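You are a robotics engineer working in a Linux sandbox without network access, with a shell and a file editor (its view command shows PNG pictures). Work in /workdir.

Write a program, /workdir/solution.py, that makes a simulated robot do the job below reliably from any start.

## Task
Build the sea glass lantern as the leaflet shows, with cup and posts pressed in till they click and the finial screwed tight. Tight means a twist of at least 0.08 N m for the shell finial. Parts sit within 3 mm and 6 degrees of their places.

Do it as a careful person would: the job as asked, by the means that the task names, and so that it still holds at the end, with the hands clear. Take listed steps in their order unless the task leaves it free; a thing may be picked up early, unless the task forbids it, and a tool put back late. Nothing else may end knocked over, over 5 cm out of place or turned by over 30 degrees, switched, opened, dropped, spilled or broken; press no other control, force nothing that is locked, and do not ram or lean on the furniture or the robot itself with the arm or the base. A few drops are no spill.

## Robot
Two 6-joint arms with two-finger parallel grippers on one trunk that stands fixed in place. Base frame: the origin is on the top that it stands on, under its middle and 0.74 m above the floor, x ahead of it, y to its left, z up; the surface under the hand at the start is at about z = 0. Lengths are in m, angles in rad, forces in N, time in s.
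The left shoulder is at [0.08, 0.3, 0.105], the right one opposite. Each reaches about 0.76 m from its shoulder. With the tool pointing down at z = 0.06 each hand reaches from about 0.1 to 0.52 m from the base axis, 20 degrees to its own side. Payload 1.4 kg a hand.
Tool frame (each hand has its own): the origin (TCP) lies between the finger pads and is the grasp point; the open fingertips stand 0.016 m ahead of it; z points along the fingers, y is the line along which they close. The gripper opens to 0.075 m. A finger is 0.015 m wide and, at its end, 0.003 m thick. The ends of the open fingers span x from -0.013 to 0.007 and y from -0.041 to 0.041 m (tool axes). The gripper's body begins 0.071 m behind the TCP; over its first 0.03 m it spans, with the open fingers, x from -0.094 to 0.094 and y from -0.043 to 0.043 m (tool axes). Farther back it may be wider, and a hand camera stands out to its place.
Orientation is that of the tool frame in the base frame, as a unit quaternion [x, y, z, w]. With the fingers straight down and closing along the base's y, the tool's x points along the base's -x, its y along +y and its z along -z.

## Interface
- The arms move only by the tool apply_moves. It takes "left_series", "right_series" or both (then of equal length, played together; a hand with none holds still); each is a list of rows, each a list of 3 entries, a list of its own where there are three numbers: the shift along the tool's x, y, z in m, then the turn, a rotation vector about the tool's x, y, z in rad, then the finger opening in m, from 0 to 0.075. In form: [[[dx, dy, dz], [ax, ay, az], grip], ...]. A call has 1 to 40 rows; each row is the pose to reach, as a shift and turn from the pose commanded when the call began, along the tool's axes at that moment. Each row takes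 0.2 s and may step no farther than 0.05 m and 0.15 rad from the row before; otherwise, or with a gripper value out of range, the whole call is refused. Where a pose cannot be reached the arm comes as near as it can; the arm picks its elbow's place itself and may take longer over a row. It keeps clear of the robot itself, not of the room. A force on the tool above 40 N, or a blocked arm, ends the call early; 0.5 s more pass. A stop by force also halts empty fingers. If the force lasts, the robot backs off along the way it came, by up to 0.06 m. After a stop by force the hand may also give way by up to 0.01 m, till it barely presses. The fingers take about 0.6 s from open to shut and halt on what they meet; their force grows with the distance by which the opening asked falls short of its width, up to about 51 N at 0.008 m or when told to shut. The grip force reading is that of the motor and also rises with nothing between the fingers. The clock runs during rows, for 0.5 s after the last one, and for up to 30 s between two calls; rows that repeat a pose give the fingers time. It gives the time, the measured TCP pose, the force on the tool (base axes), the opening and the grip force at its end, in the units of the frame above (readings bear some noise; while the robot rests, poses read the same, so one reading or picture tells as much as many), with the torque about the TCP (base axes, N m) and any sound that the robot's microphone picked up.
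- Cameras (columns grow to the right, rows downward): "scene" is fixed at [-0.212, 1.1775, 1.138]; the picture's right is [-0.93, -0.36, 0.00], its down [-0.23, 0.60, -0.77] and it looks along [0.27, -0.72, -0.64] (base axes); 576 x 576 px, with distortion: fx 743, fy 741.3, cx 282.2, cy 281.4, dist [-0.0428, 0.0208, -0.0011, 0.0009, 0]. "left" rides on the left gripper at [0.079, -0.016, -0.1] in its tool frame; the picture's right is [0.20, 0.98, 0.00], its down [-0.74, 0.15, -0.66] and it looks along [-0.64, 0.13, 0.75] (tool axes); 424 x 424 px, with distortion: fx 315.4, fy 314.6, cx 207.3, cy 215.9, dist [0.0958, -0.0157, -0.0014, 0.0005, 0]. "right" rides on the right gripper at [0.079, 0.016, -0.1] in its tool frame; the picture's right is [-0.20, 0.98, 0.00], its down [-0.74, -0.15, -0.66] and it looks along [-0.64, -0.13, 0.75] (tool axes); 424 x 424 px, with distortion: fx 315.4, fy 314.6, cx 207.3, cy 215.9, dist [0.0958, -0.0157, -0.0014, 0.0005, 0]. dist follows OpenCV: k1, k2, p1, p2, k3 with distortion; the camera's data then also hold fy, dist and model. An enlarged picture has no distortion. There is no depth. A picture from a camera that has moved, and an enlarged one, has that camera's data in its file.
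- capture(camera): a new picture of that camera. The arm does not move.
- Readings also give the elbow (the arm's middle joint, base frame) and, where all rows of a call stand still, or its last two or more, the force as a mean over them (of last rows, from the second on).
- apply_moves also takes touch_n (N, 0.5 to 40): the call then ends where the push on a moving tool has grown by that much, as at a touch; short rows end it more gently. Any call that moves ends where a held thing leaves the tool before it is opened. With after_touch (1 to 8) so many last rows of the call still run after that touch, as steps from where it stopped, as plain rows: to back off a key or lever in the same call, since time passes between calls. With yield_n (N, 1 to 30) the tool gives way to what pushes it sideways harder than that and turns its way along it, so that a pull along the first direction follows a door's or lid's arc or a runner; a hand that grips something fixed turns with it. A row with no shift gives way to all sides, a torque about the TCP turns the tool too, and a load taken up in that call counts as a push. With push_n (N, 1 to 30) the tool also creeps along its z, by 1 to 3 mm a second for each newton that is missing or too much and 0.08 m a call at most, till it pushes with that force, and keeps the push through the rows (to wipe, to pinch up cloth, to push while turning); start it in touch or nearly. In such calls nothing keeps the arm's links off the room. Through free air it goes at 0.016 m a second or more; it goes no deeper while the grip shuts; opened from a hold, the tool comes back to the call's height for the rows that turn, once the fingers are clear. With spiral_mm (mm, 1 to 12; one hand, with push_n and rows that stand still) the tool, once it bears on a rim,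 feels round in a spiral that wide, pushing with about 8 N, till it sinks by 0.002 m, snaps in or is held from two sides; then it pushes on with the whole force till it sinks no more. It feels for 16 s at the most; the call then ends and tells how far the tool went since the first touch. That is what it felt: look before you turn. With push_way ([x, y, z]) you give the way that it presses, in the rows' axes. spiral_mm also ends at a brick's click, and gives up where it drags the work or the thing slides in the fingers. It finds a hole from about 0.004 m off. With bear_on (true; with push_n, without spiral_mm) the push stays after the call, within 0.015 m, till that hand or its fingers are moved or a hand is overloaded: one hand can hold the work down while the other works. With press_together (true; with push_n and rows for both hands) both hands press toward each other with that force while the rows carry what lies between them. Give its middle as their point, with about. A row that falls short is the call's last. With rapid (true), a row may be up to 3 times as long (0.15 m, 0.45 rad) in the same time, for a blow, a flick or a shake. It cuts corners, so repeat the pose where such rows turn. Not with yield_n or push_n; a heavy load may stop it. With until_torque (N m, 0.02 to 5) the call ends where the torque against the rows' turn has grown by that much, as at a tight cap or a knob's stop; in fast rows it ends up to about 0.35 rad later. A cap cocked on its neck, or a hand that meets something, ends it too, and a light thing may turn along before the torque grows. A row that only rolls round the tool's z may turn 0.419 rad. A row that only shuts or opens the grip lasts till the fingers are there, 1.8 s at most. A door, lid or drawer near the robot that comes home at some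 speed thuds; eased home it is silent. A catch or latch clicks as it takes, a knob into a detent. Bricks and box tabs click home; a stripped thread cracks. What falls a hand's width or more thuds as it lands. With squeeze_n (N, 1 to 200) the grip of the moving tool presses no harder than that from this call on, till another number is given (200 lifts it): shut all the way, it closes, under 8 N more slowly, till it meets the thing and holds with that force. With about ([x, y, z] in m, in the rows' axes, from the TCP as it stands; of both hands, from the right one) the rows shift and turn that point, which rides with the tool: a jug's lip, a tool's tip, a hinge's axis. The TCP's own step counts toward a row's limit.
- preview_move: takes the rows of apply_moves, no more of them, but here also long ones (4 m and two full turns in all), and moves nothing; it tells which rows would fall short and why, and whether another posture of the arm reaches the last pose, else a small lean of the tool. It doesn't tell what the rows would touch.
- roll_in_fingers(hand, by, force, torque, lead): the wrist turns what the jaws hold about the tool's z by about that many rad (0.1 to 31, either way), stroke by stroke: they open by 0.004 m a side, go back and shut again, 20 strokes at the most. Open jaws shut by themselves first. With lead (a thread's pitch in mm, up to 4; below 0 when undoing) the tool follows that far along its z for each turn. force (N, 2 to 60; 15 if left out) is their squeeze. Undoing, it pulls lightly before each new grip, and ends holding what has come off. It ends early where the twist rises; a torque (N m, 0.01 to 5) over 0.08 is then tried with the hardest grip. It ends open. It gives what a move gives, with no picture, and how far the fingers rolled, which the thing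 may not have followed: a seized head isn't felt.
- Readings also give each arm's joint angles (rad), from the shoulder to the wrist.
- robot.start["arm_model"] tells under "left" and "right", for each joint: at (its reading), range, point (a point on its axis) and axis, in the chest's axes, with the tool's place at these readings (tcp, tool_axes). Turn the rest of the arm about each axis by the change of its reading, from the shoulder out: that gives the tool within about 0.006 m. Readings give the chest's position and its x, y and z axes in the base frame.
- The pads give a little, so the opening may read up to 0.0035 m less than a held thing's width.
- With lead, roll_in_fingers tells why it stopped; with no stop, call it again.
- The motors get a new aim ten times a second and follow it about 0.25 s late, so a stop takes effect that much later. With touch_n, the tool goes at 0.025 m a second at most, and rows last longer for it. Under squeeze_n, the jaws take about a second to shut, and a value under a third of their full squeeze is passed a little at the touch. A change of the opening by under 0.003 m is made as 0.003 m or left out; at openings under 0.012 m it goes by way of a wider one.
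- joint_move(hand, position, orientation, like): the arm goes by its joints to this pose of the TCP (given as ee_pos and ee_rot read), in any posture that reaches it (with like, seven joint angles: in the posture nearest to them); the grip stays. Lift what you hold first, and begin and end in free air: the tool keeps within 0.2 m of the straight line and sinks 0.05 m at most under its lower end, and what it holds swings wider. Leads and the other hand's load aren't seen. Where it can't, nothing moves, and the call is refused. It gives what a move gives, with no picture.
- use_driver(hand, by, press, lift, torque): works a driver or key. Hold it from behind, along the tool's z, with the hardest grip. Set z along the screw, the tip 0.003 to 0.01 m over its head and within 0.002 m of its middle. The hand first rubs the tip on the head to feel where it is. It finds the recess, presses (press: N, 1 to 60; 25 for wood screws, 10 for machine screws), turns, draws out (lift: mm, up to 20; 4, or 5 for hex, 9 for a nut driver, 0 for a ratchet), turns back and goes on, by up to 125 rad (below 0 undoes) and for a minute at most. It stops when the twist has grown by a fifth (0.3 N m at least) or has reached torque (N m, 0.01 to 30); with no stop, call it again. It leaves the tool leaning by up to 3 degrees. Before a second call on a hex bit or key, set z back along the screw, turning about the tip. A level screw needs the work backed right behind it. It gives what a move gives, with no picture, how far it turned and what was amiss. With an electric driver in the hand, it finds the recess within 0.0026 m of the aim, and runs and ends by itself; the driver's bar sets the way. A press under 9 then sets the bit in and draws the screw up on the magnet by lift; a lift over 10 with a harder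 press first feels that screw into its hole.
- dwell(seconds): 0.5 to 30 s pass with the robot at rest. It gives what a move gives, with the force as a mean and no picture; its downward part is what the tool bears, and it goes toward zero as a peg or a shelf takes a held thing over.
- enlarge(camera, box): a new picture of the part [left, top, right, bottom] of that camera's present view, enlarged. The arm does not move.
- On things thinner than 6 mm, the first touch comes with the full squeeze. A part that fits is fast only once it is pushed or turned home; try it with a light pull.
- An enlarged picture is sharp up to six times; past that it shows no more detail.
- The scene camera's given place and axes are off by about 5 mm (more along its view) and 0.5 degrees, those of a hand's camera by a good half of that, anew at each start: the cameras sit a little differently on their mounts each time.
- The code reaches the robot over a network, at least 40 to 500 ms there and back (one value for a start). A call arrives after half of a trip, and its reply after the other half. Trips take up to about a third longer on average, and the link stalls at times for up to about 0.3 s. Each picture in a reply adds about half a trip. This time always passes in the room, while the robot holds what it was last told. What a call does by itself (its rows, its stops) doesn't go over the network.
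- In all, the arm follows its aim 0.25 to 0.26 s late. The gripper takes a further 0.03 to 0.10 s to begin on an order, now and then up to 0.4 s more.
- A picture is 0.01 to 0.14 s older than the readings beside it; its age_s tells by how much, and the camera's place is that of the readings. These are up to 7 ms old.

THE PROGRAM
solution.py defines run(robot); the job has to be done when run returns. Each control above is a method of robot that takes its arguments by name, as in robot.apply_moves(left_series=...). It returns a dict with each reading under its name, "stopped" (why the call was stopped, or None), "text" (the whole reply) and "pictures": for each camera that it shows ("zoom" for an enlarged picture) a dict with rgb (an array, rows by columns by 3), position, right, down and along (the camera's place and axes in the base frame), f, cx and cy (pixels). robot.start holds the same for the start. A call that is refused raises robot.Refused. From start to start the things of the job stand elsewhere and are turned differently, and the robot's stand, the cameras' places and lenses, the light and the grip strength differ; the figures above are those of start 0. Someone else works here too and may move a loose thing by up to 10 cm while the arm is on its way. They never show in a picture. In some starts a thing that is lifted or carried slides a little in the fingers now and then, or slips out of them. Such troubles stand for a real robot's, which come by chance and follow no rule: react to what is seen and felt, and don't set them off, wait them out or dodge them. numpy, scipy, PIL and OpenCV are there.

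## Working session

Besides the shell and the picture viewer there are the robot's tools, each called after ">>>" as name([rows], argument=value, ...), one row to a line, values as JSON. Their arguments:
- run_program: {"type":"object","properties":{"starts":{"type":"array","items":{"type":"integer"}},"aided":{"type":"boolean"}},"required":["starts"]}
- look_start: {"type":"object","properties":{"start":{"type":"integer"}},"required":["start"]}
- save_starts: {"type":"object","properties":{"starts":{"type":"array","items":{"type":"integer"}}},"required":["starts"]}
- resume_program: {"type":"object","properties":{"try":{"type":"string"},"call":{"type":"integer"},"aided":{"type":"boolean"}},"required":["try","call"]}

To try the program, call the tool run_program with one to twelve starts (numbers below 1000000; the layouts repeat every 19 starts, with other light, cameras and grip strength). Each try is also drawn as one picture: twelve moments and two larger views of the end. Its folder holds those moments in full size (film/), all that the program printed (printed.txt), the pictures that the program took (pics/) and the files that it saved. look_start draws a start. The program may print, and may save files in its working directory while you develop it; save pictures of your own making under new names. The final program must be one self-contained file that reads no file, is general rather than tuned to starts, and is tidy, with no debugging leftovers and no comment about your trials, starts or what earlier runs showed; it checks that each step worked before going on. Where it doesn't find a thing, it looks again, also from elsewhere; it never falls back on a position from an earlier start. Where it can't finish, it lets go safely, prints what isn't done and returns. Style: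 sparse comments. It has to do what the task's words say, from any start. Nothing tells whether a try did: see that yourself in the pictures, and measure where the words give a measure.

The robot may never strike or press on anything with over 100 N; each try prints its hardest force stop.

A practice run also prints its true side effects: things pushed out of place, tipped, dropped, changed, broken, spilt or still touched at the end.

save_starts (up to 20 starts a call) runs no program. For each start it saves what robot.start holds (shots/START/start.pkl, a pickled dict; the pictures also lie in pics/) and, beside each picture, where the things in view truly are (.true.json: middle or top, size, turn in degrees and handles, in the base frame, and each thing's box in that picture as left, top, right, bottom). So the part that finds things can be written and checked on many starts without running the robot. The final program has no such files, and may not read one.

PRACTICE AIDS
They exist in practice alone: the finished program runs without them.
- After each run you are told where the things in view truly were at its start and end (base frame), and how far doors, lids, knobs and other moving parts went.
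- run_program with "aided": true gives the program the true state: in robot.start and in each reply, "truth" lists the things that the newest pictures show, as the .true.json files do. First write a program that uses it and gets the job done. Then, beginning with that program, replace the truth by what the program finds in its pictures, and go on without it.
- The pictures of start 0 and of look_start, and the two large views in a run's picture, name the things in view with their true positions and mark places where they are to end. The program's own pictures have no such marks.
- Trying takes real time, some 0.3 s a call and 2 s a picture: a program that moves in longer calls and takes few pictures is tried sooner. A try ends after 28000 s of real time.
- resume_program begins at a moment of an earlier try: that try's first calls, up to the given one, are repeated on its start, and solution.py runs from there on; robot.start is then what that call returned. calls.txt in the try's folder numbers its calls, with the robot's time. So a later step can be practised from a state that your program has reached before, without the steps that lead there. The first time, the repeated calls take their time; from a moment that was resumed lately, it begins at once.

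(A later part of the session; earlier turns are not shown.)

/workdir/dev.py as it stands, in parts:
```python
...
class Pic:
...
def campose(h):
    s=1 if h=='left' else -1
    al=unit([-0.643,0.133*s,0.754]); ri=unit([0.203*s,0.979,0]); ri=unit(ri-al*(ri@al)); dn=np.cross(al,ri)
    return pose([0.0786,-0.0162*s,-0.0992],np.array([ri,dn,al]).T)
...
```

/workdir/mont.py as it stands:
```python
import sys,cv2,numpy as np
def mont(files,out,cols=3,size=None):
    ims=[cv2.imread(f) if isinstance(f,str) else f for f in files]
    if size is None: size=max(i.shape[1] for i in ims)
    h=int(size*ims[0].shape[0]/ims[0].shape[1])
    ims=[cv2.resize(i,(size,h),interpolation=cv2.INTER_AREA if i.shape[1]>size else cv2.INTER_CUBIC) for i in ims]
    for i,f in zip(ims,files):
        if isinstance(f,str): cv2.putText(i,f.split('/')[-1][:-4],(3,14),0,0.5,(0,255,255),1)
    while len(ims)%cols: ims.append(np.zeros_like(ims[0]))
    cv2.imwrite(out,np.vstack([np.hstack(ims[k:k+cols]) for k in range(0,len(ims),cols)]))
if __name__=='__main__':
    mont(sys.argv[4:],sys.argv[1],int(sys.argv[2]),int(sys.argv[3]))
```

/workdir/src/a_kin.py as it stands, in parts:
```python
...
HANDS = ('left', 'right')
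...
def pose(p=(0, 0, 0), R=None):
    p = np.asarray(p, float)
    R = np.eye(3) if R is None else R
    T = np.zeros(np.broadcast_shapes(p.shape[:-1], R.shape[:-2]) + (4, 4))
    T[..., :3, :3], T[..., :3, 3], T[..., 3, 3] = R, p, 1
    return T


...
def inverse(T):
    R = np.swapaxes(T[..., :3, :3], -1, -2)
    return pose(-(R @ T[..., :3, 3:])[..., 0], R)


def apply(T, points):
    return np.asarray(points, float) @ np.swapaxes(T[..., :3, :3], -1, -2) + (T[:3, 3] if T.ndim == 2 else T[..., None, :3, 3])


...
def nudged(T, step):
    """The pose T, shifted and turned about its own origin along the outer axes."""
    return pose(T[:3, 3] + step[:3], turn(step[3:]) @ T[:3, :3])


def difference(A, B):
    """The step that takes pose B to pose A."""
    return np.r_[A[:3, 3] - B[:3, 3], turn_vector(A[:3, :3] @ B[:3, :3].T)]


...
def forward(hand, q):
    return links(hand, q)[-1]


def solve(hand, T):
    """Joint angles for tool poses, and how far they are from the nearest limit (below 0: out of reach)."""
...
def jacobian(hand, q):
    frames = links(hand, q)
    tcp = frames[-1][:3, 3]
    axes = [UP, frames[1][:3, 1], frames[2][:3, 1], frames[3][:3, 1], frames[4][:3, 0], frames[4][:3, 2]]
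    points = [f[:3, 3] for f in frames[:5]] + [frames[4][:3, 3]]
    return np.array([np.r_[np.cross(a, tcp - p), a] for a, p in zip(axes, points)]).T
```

View /workdir/pics/v.png

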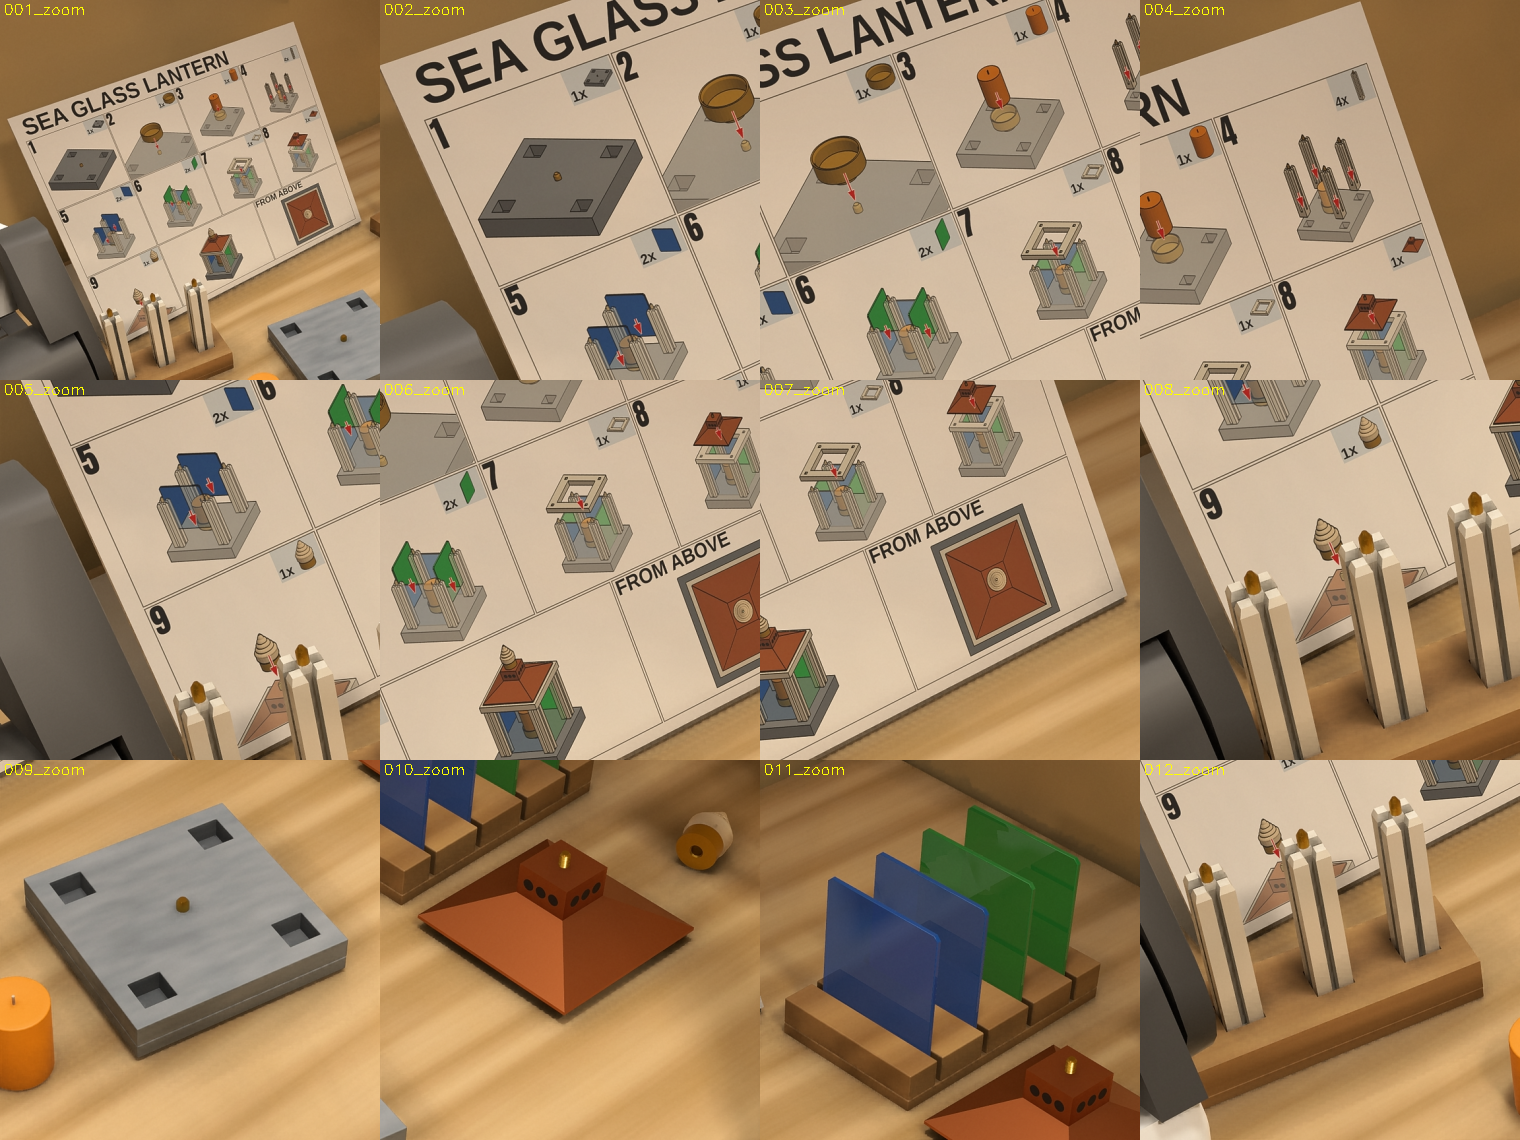

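```bash
cd /workdir && cat src/x_fric.py t_fric.py; cat > t_a.py <<'E'
exec(open('dev.py').read())
log,truth=pickle.load(open('runs/005_start4/log.pkl','rb'))
for i in (10,11,12):
    l=log[i]; p=l['pic']; print(l['cam'],l['zoom'],{k:v for k,v in p.items() if k!='rgb'}); print(l['q'][l['cam']], l['T'][l['cam']][:3,3])
for s in (0,1,2,3):
    st=pickle.load(open(f'shots/{s}/start.pkl','rb'))
    if s==0: print({k:v for k,v in st.items() if k not in('pictures','text','arm_model')})
    for h in HANDS:
        T=pose(st[h+'_ee_pos'],Rotation.from_quat(st[h+'_ee_rot']).as_matrix()); p=Pic(st['pictures'][h])
        print(s,h,difference(inverse(T)@p.T,campose(h))*1000,p.f)
E
python3 t_a.py
```

```text
def run(robot):
    g=Rig(robot); out=[]
    home={h:solve(h,pose(FOOT[h]+[0.28,-0.1*np.sign(FOOT[h][1]),0.23],down_tool(-0.3*np.sign(FOOT[h][1]),0.6)))[0] for h in HANDS}
    for h in HANDS:
        g.run(h,[shifted(g.cmd[h],[-0.02,0,0.02]),shifted(g.cmd[h],[-0.04,0,0.035])]); g.goq(h,home[h])
    steps=[0.03]+[-0.003]*8+[0.003]*8+[-0.02,0.02,-0.02,0.02,-0.012,0.012,-0.012,0.012,0,-0.03,0,0]
    for h in HANDS:
        c=home[h].copy()
        for k,s in enumerate(steps):
            c=c+s*np.array([1,1,-1,1,1,1]); g.run(h,[forward(h,c)]*(1 if s else 5)); out.append((h,c.copy(),g.q(h),solve(h,g.T(h))[0],g.r[h+'_force'],g.r[h+'_ft_torque']))
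    pickle.dump(out,open('log.pkl','wb'))
exec(open('dev.py').read())
for run in ('004_start1','004_start4','005_start4'):
    log=pickle.load(open(f'runs/{run}/log.pkl','rb'))[0]
    for h in HANDS:
        o=[l for l in log if l['cam']==h and not l['zoom'] and l['tag'] not in('grip','own')]
        q=np.array([l['q'][h] for l in o]); c=np.array([solve(h,l['cmd'][h])[0] for l in o]); lag=(c-q)[1:]; d=np.sign(np.diff(c,axis=0)); G=np.array([grav(h,x) for x in q])[1:]
        out=[]
        for j in range(6):
            ok=abs(lag[:,j])<0.05; A=np.c_[d[:,j],np.ones(len(d)),G[:,j]*(j in(1,2,3,4))][ok]; x=np.linalg.lstsq(A,lag[ok,j],rcond=None)[0]; out.append('%5.1f %5.1f %5.1f (%.1f)'%(*(x*1000),np.std(lag[ok,j]-A@x)*1000))
        print(run,h[0],'|'.join(out))
left False {'position': array([0.1637, 0.4142, 0.1779]), 'right': array([ 0.3418,  0.928 , -0.1481]), 'down': array([0.1495, 0.1019, 0.9835]), 'along': array([ 0.9278, -0.3583, -0.104 ]), 'f': 315.4, 'cx': 207.3, 'cy': 215.9, 'fy': 314.6, 'dist': array([ 0.0958, -0.0157, -0.0014,  0.0005,  0.    ]), 'model': 'radial', 'age_s': 0.031}
[ 0.63   -0.44    2.107   1.098  -0.6788 -0.995 ] [0.2813 0.3675 0.1608]
left True {'position': array([0.1637, 0.4142, 0.1779]), 'right': array([ 0.3418,  0.928 , -0.1481]), 'down': array([0.1496, 0.1019, 0.9835]), 'along': array([ 0.9278, -0.3583, -0.104 ]), 'f': 828.1, 'cx': 451.3, 'cy': 447.4, 'age_s': 0.041}
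[ 0.63   -0.44    2.107   1.098  -0.6788 -0.995 ] [0.2813 0.3675 0.1608]
left True {'position': array([0.1637, 0.4142, 0.1779]), 'right': array([ 0.3418,  0.928 , -0.1481]), 'down': array([0.1496, 0.1019, 0.9834]), 'along': array([ 0.9278, -0.3583, -0.104 ]), 'f': 1859.8, 'cx': 815.1, 'cy': 433.3, 'age_s': 0.041}
[ 0.63   -0.44    2.107   1.098  -0.6788 -0.995 ] [0.2813 0.3675 0.1608]
{'stopped': None, 'clock': 0.0, 'left_ee_pos': [0.3959, 0.2959, 0.1214], 'left_ee_rot': [-0.002, 1.0, -0.003, -0.005], 'left_force': [-0.5, -1.0, -1.3], 'left_ft_torque': [-0.01, 0.01, -0.01], 'left_finger_gap': 0.075, 'left_grasp_force': 0.0, 'left_joint angles': [0.009, 0.433, 0.0, 1.311, 1.408, 1.566, 0.01], 'left_elbow': [0.1912, 0.2989, 0.345], 'right_ee_pos': [0.3968, -0.2961, 0.1248], 'right_ee_rot': [0.002, 1.0, 0.004, -0.008], 'right_force': [-0.2, -0.2, -0.6], 'right_ft_torque': [0.0, -0.04, -0.02], 'right_finger_gap': 0.075, 'right_grasp_force': 0.0, 'right_joint angles': [0.007, 0.442, 0.0, 1.286, 1.428, 1.564, 0.01], 'right_elbow': [0.1932, -0.299, 0.3441], 'chest position': [0.0, -0.0, 0.1052], 'chest axes': [[1.0, 0.0, 0.0], [0.0, 1.0, 0.0], [0.0, 0.0, 1.0]]}
0 left [-0.5344 -0.1903 -0.4272  0.2977  2.8078  1.0747] 315.4
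0 right [ 0.5631  0.5851  0.0856  2.445   0.4725 -0.9633] 315.4
1 left [ 1.0599 -0.0771  0.2043  0.4569 -2.0463  1.4   ] 315.4
1 right [-0.2056  0.3014  0.1908 -0.7583 -2.2418  0.9065] 315.4
2 left [-0.6737  0.6608  0.1874 -0.979   2.6236  2.9462] 315.4
2 right [ 0.6918  0.0977  0.3647 -1.1924  1.6073  2.8772] 315.4
3 left [-0.4712 -0.6412  0.1214  1.6781  0.7181  0.1275] 315.4
3 right [ 0.3622  0.6846  0.1284  2.2799  0.5502 -0.2499] 315.4
```

```bash
cd /workdir && cat > t_a.py <<'E'
exec(open('dev.py').read())
# exact camera-in-tool from many logged pictures
for run in ('004_start1','004_start4','005_start4'):
    log=pickle.load(open(f'runs/{run}/log.pkl','rb'))[0]
    for h in HANDS:
        D=np.array([difference(inverse(forward(h,l['q'][h]))@Pic(l['pic']).T,campose(h)) for l in log if l['cam']==h and not l['zoom']])
        print(run,h,len(D),np.median(D,0)*1000,1.48*np.median(abs(D-np.median(D,0)),0)*1000)
# stiffness
for run in ('007_start3','007_start12'):
    out=pickle.load(open(f'runs/{run}/log.pkl','rb'))
    for h in HANDS:
        o=[x for x in out if x[0]==h]
        tau=np.array([jacobian(h,x[2]).T@np.r_[x[4],x[5]] for x in o]); lag=np.array([x[1]-x[2] for x in o])
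        print(run,h,' | '.join('%.1f %.2f r%.2f'%(*np.polyfit(lag[:,j],tau[:,j],1),np.corrcoef(lag[:,j],tau[:,j])[0,1]) for j in range(6)))
E
python3 t_a.py
```

```text
004_start1 left 20 [-0.1443 -0.4473 -0.4183 -0.9245  0.4098  0.5033] [0.3876 1.2733 0.3475 1.1893 0.5402 0.7678]
004_start1 right 20 [-0.2722 -0.0044 -0.0138 -0.2207  0.1358 -0.1255] [0.2881 0.2737 0.2894 0.9767 0.5918 0.8303]
004_start4 left 20 [ 0.3295  0.039   0.0604  0.678   0.2665 -1.4778] [0.547  0.4587 0.2763 0.8964 1.0107 0.9416]
004_start4 right 20 [-0.2738  0.6451 -0.3944  0.468  -0.2861 -0.6528] [0.3936 0.4499 0.2227 1.2881 1.2877 1.2714]
005_start4 left 34 [ 0.2557 -0.2482  0.136  -0.4707  0.4742 -1.317 ] [0.5085 0.5617 0.3544 0.9092 0.9844 0.8737]
005_start4 right 29 [ 0.5467  0.0643 -0.3651 -0.1778  0.3263 -0.8167] [0.6406 0.8583 0.2383 1.5483 1.1837 0.7874]
007_start3 left -20.9 -0.07 r-0.42 | 33.5 0.05 r0.60 | -77.6 -0.09 r-0.63 | 61.4 -0.01 r0.61 | -17.7 0.04 r-0.70 | -2.6 0.01 r-0.26
007_start3 right -63.8 -0.09 r-0.80 | 24.9 0.18 r0.58 | -81.5 0.09 r-0.73 | 71.2 0.22 r0.69 | -19.1 0.02 r-0.79 | 0.2 0.01 r0.02
007_start12 left -42.8 -0.13 r-0.77 | 48.8 0.19 r0.73 | -130.5 -0.03 r-0.90 | 100.7 0.12 r0.83 | -20.0 0.06 r-0.64 | -1.7 0.00 r-0.26
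007_start12 right -46.4 0.04 r-0.64 | 40.3 0.07 r0.66 | -128.8 -0.30 r-0.84 | 103.5 0.04 r0.82 | -18.2 -0.06 r-0.73 | -0.4 0.00 r-0.04
```

```bash
cd /workdir && cat > t_a.py <<'E'
exec(open('dev.py').read())
for run in ('004_start1','004_start4','005_start4'):
    log=pickle.load(open(f'runs/{run}/log.pkl','rb'))[0]
    for h in HANDS:
        o=[l for l in log if l['cam']==h and not l['zoom']]
        loc=np.array([apply(inverse(Pic(l['pic']).T),l['T'][h][:3,3]) for l in o]); 
        D=np.array([difference(inverse(l['T'][h])@Pic(l['pic']).T,campose(h)) for l in o])
        md=lambda D:(np.median(D,0)*1000,1.48*np.median(abs(D-np.median(D,0)),0)*1000)
        print(run,h,'tcp in cam',*md(loc),'rot',*md(D[:,3:]))
        C=nudged(campose(h),np.median(D,0))
        E=np.array([solve(h,Pic(l['pic']).T@inverse(C))[0]-l['q'][h] for l in o]); F=np.array([solve(h,l['T'][h])[0]-l['q'][h] for l in o])
        print('   pic-q',md(E)[1],'pose-q',md(F)[1],'pic-pose',md(E-F)[1])
print(np.array([l['q']['left'] for l in log[10:40:3]])/0.001534)
E
python3 t_a.py
```

```text
004_start1 left tcp in cam [  0.3747  -4.759  127.7949] [1.4099 0.7455 0.4378] rot [-0.0256  0.0572  0.6522] [0.7086 1.1963 0.4004]
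   pic-q [1.4027 1.2959 2.0025 2.1007 1.0105 2.5163] pose-q [0.6215 1.5336 1.0067 1.8106 1.272  1.4439] pic-pose [1.5834 1.7813 2.9901 2.5287 1.3598 2.4279]
004_start1 right tcp in cam [ -0.0165  -4.7467 127.3213] [0.3118 0.376  0.2174] rot [-0.3229 -0.218   0.1974] [1.1601 1.006  1.0979]
   pic-q [1.5712 1.0978 1.4158 1.2507 1.3932 1.2653] pose-q [0.5132 0.7482 1.6654 2.2983 0.7547 1.3706] pic-pose [1.1681 1.7391 1.8259 1.3679 1.5323 2.5614]
004_start4 left tcp in cam [ -0.2196  -4.2856 127.5385] [0.529  0.4951 0.4802] rot [ 0.7458  0.0625 -1.793 ] [0.7636 1.0233 0.7942]
   pic-q [1.7941 1.8171 2.1236 1.2663 1.2662 1.5127] pose-q [0.6249 1.0402 1.4223 1.1422 0.8542 1.1402] pic-pose [1.7027 1.7832 1.6866 1.5893 1.1441 2.3539]
004_start4 right tcp in cam [ -0.9108  -5.021  127.6473] [0.3736 0.5637 0.1682] rot [-0.1459 -0.1584 -0.376 ] [0.7489 1.2204 0.787 ]
   pic-q [2.0455 2.024  2.6701 1.4908 0.4933 2.0154] pose-q [1.0946 0.8262 1.334  1.2446 1.0597 0.7441] pic-pose [1.14   1.977  2.7238 1.4404 1.1646 1.8972]
005_start4 left tcp in cam [ -0.0549  -4.1936 127.4883] [0.4233 0.3285 0.3769] rot [-0.6028  0.3781 -1.319 ] [1.4198 0.9458 0.872 ]
   pic-q [2.7705 1.1312 1.4481 1.4443 1.9414 2.4411] pose-q [0.9639 0.8095 1.196  1.6185 0.8098 1.4115] pic-pose [2.2464 1.2376 1.4924 1.5539 1.9099 2.7354]
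005_start4 right tcp in cam [  0.3255  -4.3485 128.2256] [0.6139 0.5937 0.6805] rot [ 0.0908  0.9409 -0.6215] [1.2566 1.4715 1.4758]
   pic-q [2.6114 1.488  0.9002 2.0584 1.129  2.3376] pose-q [1.1878 0.8088 1.3226 1.1298 1.1622 1.5355] pic-pose [3.7805 2.0934 1.9955 1.7313 1.1559 3.7198]
[[  410.691   -286.8318  1373.5332   715.7757  -442.5009  -648.631 ]
 [ -486.9622   132.9857   882.6597   886.5711   442.7664  1127.7705]
 [  318.7744   273.1421   848.7614   897.6532  -443.8046  1211.8644]
 [  177.3142  -195.5671  1346.1538   457.6271  -404.0393   813.5593]
 [ -439.3742  -533.8983  1524.7718   459.5828   137.6817   490.2216]
 [ -380.0522  -218.3833  1235.3325   905.4759   126.5995   762.06  ]
 [  181.2256  -383.3116  1297.2621   871.5776   -93.0876 -1274.4459]
 [ -163.6245  -456.3233  1331.1604   868.97     159.1941  1249.0222]
 [  434.811   -310.2999  1349.4133   864.4068  -187.6117   952.412 ]
 [ -425.6845  -209.2568  1275.7497   685.7888   -85.2649  1128.4224]]
```

```bash
cd /workdir && cat > t_a.py <<'E'
exec(open('dev.py').read())
out=pickle.load(open(f'runs/007_start3/log.pkl','rb'))
o=[x for x in out if x[0]=='left']; c0=o[0][1]
sg=np.array([1,1,-1,1,1,1])
for x in o: print('%5.0f'%((x[1]-c0)[0]*1000),np.round((x[2]-c0)*sg*1000).astype(int),np.round((x[3]-c0)*sg*1000,1),np.round(jacobian('left',x[2]).T@np.r_[x[4],x[5]]*sg,2))
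E
python3 t_a.py
```

```text
    0 [-9 -3  1  3 -8 -6] [-7.8 -3.7  0.7  2.7 -7.1 -5.1] [ 0.08  0.95 -2.14  1.3   0.   -0.08]
   -3 [-7 -3  1  3 -8 -4] [-8.1 -3.7 -0.6  1.4 -6.3 -3. ] [-0.13  0.18 -0.48  0.33 -0.09 -0.01]
   -6 [-10  -3   1   3  -8  -4] [-8.9 -3.1  0.2  1.3 -8.9 -5.5] [ 0.13 -0.15  0.09  0.06  0.05  0.  ]
   -9 [-10  -3  -1   1  -8  -8] [-10.3  -2.6   0.9   1.   -9.3  -8.5] [ 0.1  -0.35  1.21 -0.77  0.04  0.02]
  -12 [-10  -6  -6  -6 -11 -11] [-10.3  -7.2  -6.5  -5.8 -11.  -10.1] [ 0.11 -0.66  1.51 -0.87  0.07  0.04]
  -15 [-12 -10  -9  -9 -11 -11] [-12.6 -10.3 -10.7  -9.3  -9.4  -8.6] [-0.04 -0.48  1.57 -1.04  0.01  0.06]
  -18 [-12 -12 -13 -11 -20 -16] [-10.7  -9.7 -11.2  -9.9 -20.6 -15.4] [-0.12 -0.31  0.46 -0.16 -0.05  0.05]
  -21 [-12 -12 -13 -13 -22 -22] [-12.7 -11.5 -13.  -14.  -20.6 -20.1] [ 0.02 -0.51  1.1  -0.6   0.05  0.02]
  -24 [-14 -15 -16 -14 -24 -25] [-14.2 -17.6 -17.6 -16.8 -20.8 -25.1] [ 0.29 -0.54  1.3  -0.75  0.18  0.01]
  -21 [-14 -17 -18 -16 -22 -25] [-13.9 -16.6 -18.7 -16.9 -21.3 -25.1] [ 0.39  0.7  -1.03  0.36  0.2  -0.1 ]
  -18 [-12 -17 -18 -16 -24 -25] [-13.  -16.5 -18.6 -16.9 -21.8 -25.9] [-0.04  0.2  -0.3   0.1   0.01 -0.04]
  -15 [-10 -17 -18 -16 -22 -23] [ -9.  -15.7 -17.4 -16.2 -22.8 -25.1] [ 0.07 -0.28  0.2   0.01  0.04  0.01]
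  -12 [ -9 -17 -18 -16 -24 -25] [ -7.3 -15.7 -17.9 -16.8 -23.2 -24.7] [-0.4   0.32 -0.32  0.04 -0.19  0.02]
   -9 [ -7 -17 -18 -16 -20 -20] [ -8.1 -15.7 -17.4 -16.1 -18.6 -17. ] [-0.32 -0.02 -0.    0.04 -0.21  0.01]
   -6 [ -7 -17 -18 -16 -13 -16] [ -8.4 -14.4 -16.3 -14.7 -11.6 -14.3] [-0.41  0.07 -0.42  0.32 -0.24 -0.  ]
   -3 [ -5 -10 -15  -9 -11 -13] [ -5.   -8.1 -11.9  -8.3 -12.4 -15. ] [-0.19  0.43 -0.89  0.49 -0.11 -0.04]
    0 [  4 -10 -15  -9 -13 -13] [  5.9  -8.8 -13.2  -8.9 -15.4 -14.3] [-0.23  0.16 -0.33  0.13 -0.1   0.04]
  -20 [-12 -10 -15 -14 -18 -22] [-11.5  -9.2 -12.8 -13.6 -17.3 -20.1] [ 0.5  -0.58  1.43 -0.89  0.3  -0.03]
    0 [ -2  -6 -11  -6 -10  -9] [ -1.8  -8.3 -12.8  -6.4 -10.3 -10.1] [-0.16  0.2  -0.56  0.37 -0.1  -0.02]
  -20 [-14 -13 -15 -14 -13 -20] [-14.5 -10.9 -11.3 -11.8 -13.9 -20.2] [ 0.44 -0.21  1.39 -1.09  0.26  0.02]
    0 [-3 -6 -9 -4 -8 -8] [-2.6 -6.6 -8.8 -3.8 -7.4 -8.1] [-0.19  0.68 -1.7   1.03 -0.16 -0.04]
  -12 [ -3  -8 -11  -9 -11 -11] [ -3.9  -9.2 -11.  -10.5 -13.  -11.8] [-0.35 -0.7   1.93 -1.22 -0.17  0.15]
    0 [-3 -6 -9 -9 -4 -9] [-1.8 -6.3 -9.4 -8.6 -5.3 -9.9] [-0.33  0.29 -0.79  0.48 -0.21  0.03]
  -12 [ -3  -8  -9  -9 -17 -16] [ -4.5  -7.7  -9.9  -8.9 -14.2 -15. ] [-0.01  0.4  -0.38  0.07  0.    0.08]
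    0 [-3 -5 -8 -4 -3 -4] [-2.6 -5.4 -7.7 -5.5 -3.5 -3.2] [-0.22  0.49 -1.01  0.54 -0.12 -0.06]
    0 [-3 -5 -8 -6 -3 -4] [-1.9 -4.8 -7.3 -5.6 -3.8 -3.7] [-0.07  0.26 -1.07  0.77 -0.05 -0.04]
  -30 [-21 -13 -15 -21 -22 -29] [-19.7 -12.1 -12.8 -20.2 -24.1 -29.2] [ 0.5  -0.24  0.5  -0.26  0.31 -0.05]
  -30 [-23 -13 -15 -21 -22 -29] [-20.6 -12.4 -13.4 -20.5 -23.6 -28.5] [ 0.2  -0.42  1.36 -0.95  0.12  0.06]
  -30 [-23 -13 -15 -21 -22 -29] [-20.7 -12.6 -13.6 -20.3 -24.1 -30.3] [ 0.08 -0.26  0.99 -0.71  0.07  0.01]
```

```bash
cd /workdir && cat > t_a.py <<'E'
exec(open('dev.py').read())
for run in ('004_start1','004_start4','005_start4'):
  log=pickle.load(open(f'runs/{run}/log.pkl','rb'))[0]
  for h in HANDS:
    o=[l for l in log if l['cam']==h and not l['zoom']]
    A=[];b=[]
    for l in o:
        q=solve(h,Pic(l['pic']).T@inverse(campose(h)))[0]; lag=solve(h,l['cmd'][h])[0]-q
        if abs(lag).max()>0.04: continue
        M=np.linalg.inv(jacobian(h,q).T)[:3]; A.append(np.c_[M*lag,M]); b.append(l['F'][h])
    A=np.vstack(A); b=np.concatenate(b); x=np.linalg.lstsq(A,b,rcond=None)[0]; print(run,h,x[:6].round(1),'res %.2f of %.2f'%(np.std(b-A@x),np.std(b)))
E
python3 t_a.py
```

```text
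004_start1 left [ -3.8  -4.6 -41.9  12.3 -27.2  -3.8] res 1.51 of 2.36
004_start1 right [-20.4 -33.8 -40.3   7.    6.5   4.1] res 1.24 of 2.06
004_start4 left [-23.1 -28.1 -24.7   4.3  -3.2   6.4] res 1.37 of 1.84
004_start4 right [-21.4 -36.3 -37.7  -6.8 -15.3   8.8] res 1.18 of 2.33
005_start4 left [-15.2 -34.1 -26.8   0.5   7.9  -0.3] res 1.07 of 1.93
005_start4 right [-29.9  -5.2 -25.7  -3.   40.4   7.2] res 1.71 of 2.18
```

```bash
cd /workdir && time python3 t_dims.py 2>&1 | tail -20; cat t_pnp.py | head -20; python3 - <<'E'
import json,glob
for s in (0,4):
  for t in json.load(open(f'/workdir/shots/{s}/pics/000_scene.true.json')) if isinstance(json.load(open(f'/workdir/shots/{s}/pics/000_scene.true.json')),list) else json.load(open(f'/workdir/shots/{s}/pics/000_scene.true.json'))['things']:
    if s==4 or 'leaf' in t['name'] or 'table' in t['name']: print({k:v for k,v in t.items() if k!='box'})
E
```

```text
corner post 9
rms 0.28 inl 0.78 g=1.93(0.01) ht=114.03(0.01) hc=110.05(0.02) gi=3.36(0.01) go=8.59(0.01) c=4.00(3.00) hk=111.95(3.00) pr=2.88(0.01) pz=121.01(0.07) tr=1.17(0.01)
lantern roof 5
rms 0.35 inl 0.85 e0=9.52(1.33) e1=9.58(1.33) c=17.01(0.01) z0=30.67(1.33) z1=50.38(1.33) pr=2.90(0.02) pt=58.04(1.33)
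top frame 5
rms 0.27 inl 0.78 H=11.71(0.05) i=39.21(0.01) a=48.09(0.02) w=3.67(0.02)
candle cup 8
rms 0.43 inl 0.67 ri=21.92(0.01) z0=5.92(0.02) zf=10.22(0.02) rf=15.08(0.05)
votive candle 5
rms 0.34 inl 0.79 H=46.39(0.08)
sea glass pane 4
rms 0.42 inl 0.69 t=1.44(0.01) c=2.91(0.09)
[np.float64(0.43), np.float64(0.44), np.float64(0.34), np.float64(0.88)]
shell finial 4
rms 0.45 inl 0.78 rc=12.43(0.28) hc=11.13(0.25) r1=7.37(0.96) z1=9.75(0.49) r2=14.59(0.33) z2=19.10(0.47) z3=20.64(0.48) rt=1.08(0.60)
exec(open('dev.py').read())
def mk(H,a,w,D,pr,pz,tr):
    edges=loop(square(0.07,H))+list(zip(square(0.07,H),square(0.07,0)))+loop(square(0.07,0))
    for c in square(a,H): edges+=loop(square(w,H,c[0],c[1]))+loop(square(w,H-D,c[0],c[1]))+list(zip(square(w,H,c[0],c[1]),square(w,H-D,c[0],c[1])))
    sol=[box((-.07,.07),(-.07,.07),(0,H-D))]
    for lo,hi in((-.07,-a-w),(-a+w,a-w),(a+w,.07)): sol+=[box((lo,hi),(-.07,.07),(0,H)),box((-.07,.07),(lo,hi),(0,H))]
    sol.append(Solid(np.vstack([circle(pr,H),circle(pr,pz),circle(tr,0.033)])))
    return Shape(sol,edges,rings=[(pr,H),(tr,0.033)],cones=[(pr,H,pr,pz),(pr,pz,tr,0.033)])
par=dict(H=0.022,a=0.047,w=0.0105,D=0.012,pr=0.004,pz=0.03,tr=0.0025)
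out={}
for run in ('004_start1','004_start4'):
    log,truth=pickle.load(open(f'runs/{run}/log.pkl','rb')); b=[t for t in truth if t['name']=='lantern base'][0]
    T=flat_pose(*b['centre'][:2],0,np.radians(b['yaw'])); sh=base_shape(H=0.022,a=0.0475); obs=[]; pics=[]
    for i,l in enumerate(log):
        if l['tag']!='base': continue
        p=Pic(l['pic']); sc=coarse(p,sh,T,60,np.radians([-4,-2,0,2,4]),(0.96,1,1.04)); r=fit_cam(p,[(sh,T)]); pics.append((l,p))
        if l['zoom'] and r[0]>0.6: obs.append((p,[T]))
    par=fit_params(mk,par,obs,list(par)); par=fit_params(mk,par,obs,list(par))
    sh=base_shape(H=par['H'],a=par['a'],w=par['w']); out[run]=[]
    for l,p in pics:
{'name': 'lantern base', 'centre': [0.259, -0.081, 0.017], 'size': [0.14, 0.14, 0.033], 'yaw': -131.0, 'tilt': 0, 'foot_top_z': [0.0, 0.033]}
{'name': 'sea glass pane', 'centre': [0.442, -0.192, 0.057], 'size': [0.087, 0.003, 0.098], 'yaw': -1.0, 'tilt': 0, 'foot_top_z': [0.008, 0.106]}
{'name': 'sea glass pane', 'centre': [0.44, -0.272, 0.057], 'size': [0.087, 0.003, 0.098], 'yaw': -1.0, 'tilt': 0, 'foot_top_z': [0.008, 0.106]}
{'name': 'sea glass pane', 'centre': [0.441, -0.232, 0.057], 'size': [0.087, 0.003, 0.098], 'yaw': -1.0, 'tilt': 0, 'foot_top_z': [0.008, 0.106]}
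{'name': 'sea glass pane', 'centre': [0.439, -0.312, 0.057], 'size': [0.087, 0.003, 0.098], 'yaw': -1.0, 'tilt': 0, 'foot_top_z': [0.008, 0.106]}
{'name': 'votive candle', 'centre': [0.241, 0.094, 0.025], 'size': [0.04, 0.04, 0.05], 'yaw': -68.0, 'tilt': 0, 'foot_top_z': [0.0, 0.05]}
{'name': 'top frame', 'centre': [0.218, 0.315, 0.006], 'size': [0.122, 0.122, 0.012], 'yaw': -3.0, 'tilt': 0, 'foot_top_z': [0.0, 0.012]}
{'name': 'lantern roof', 'centre': [0.282, -0.287, 0.03], 'size': [0.11, 0.11, 0.059], 'yaw': -2.0, 'tilt': 0, 'foot_top_z': [0.0, 0.059]}
{'name': 'corner post', 'centre': [0.407, 0.208, 0.07], 'size': [0.02, 0.02, 0.124], 'yaw': -83.0, 'tilt': 0, 'foot_top_z': [0.008, 0.132]}
{'name': 'corner post', 'centre': [0.412, 0.158, 0.07], 'size': [0.02, 0.02, 0.124], 'yaw': -83.0, 'tilt': 0, 'foot_top_z': [0.008, 0.132]}
{'name': 'corner post', 'centre': [0.418, 0.109, 0.07], 'size': [0.02, 0.02, 0.124], 'yaw': -83.0, 'tilt': 0, 'foot_top_z': [0.008, 0.132]}
{'name': 'corner post', 'centre': [0.424, 0.059, 0.07], 'size': [0.02, 0.02, 0.124], 'yaw': -83.0, 'tilt': 0, 'foot_top_z': [0.008, 0.132]}
{'name': 'candle cup', 'centre': [0.442, -0.044, 0.012], 'size': [0.047, 0.047, 0.024], 'yaw': 89.0, 'tilt': 0, 'foot_top_z': [0.0, 0.024]}
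{'name': 'shell finial', 'centre': [0.475, -0.465, 0.014], 'size': [0.028, 0.028, 0.044], 'yaw': -96.0, 'tilt': 90, 'foot_top_z': [0.0, 0.028]}
{'name': 'pane block', 'centre': [0.44, -0.252, 0.013], 'size': [0.17, 0.104, 0.026], 'yaw': -91.0, 'tilt': 0, 'foot_top_z': [0.0, 0.026]}
{'name': 'post block', 'centre': [0.415, 0.134, 0.014], 'size': [0.2, 0.06, 0.028], 'yaw': -83.0, 'tilt': 0, 'foot_top_z': [0.0, 0.028]}
real	0m13.062s
user	0m11.490s
sys	0m1.761s
```

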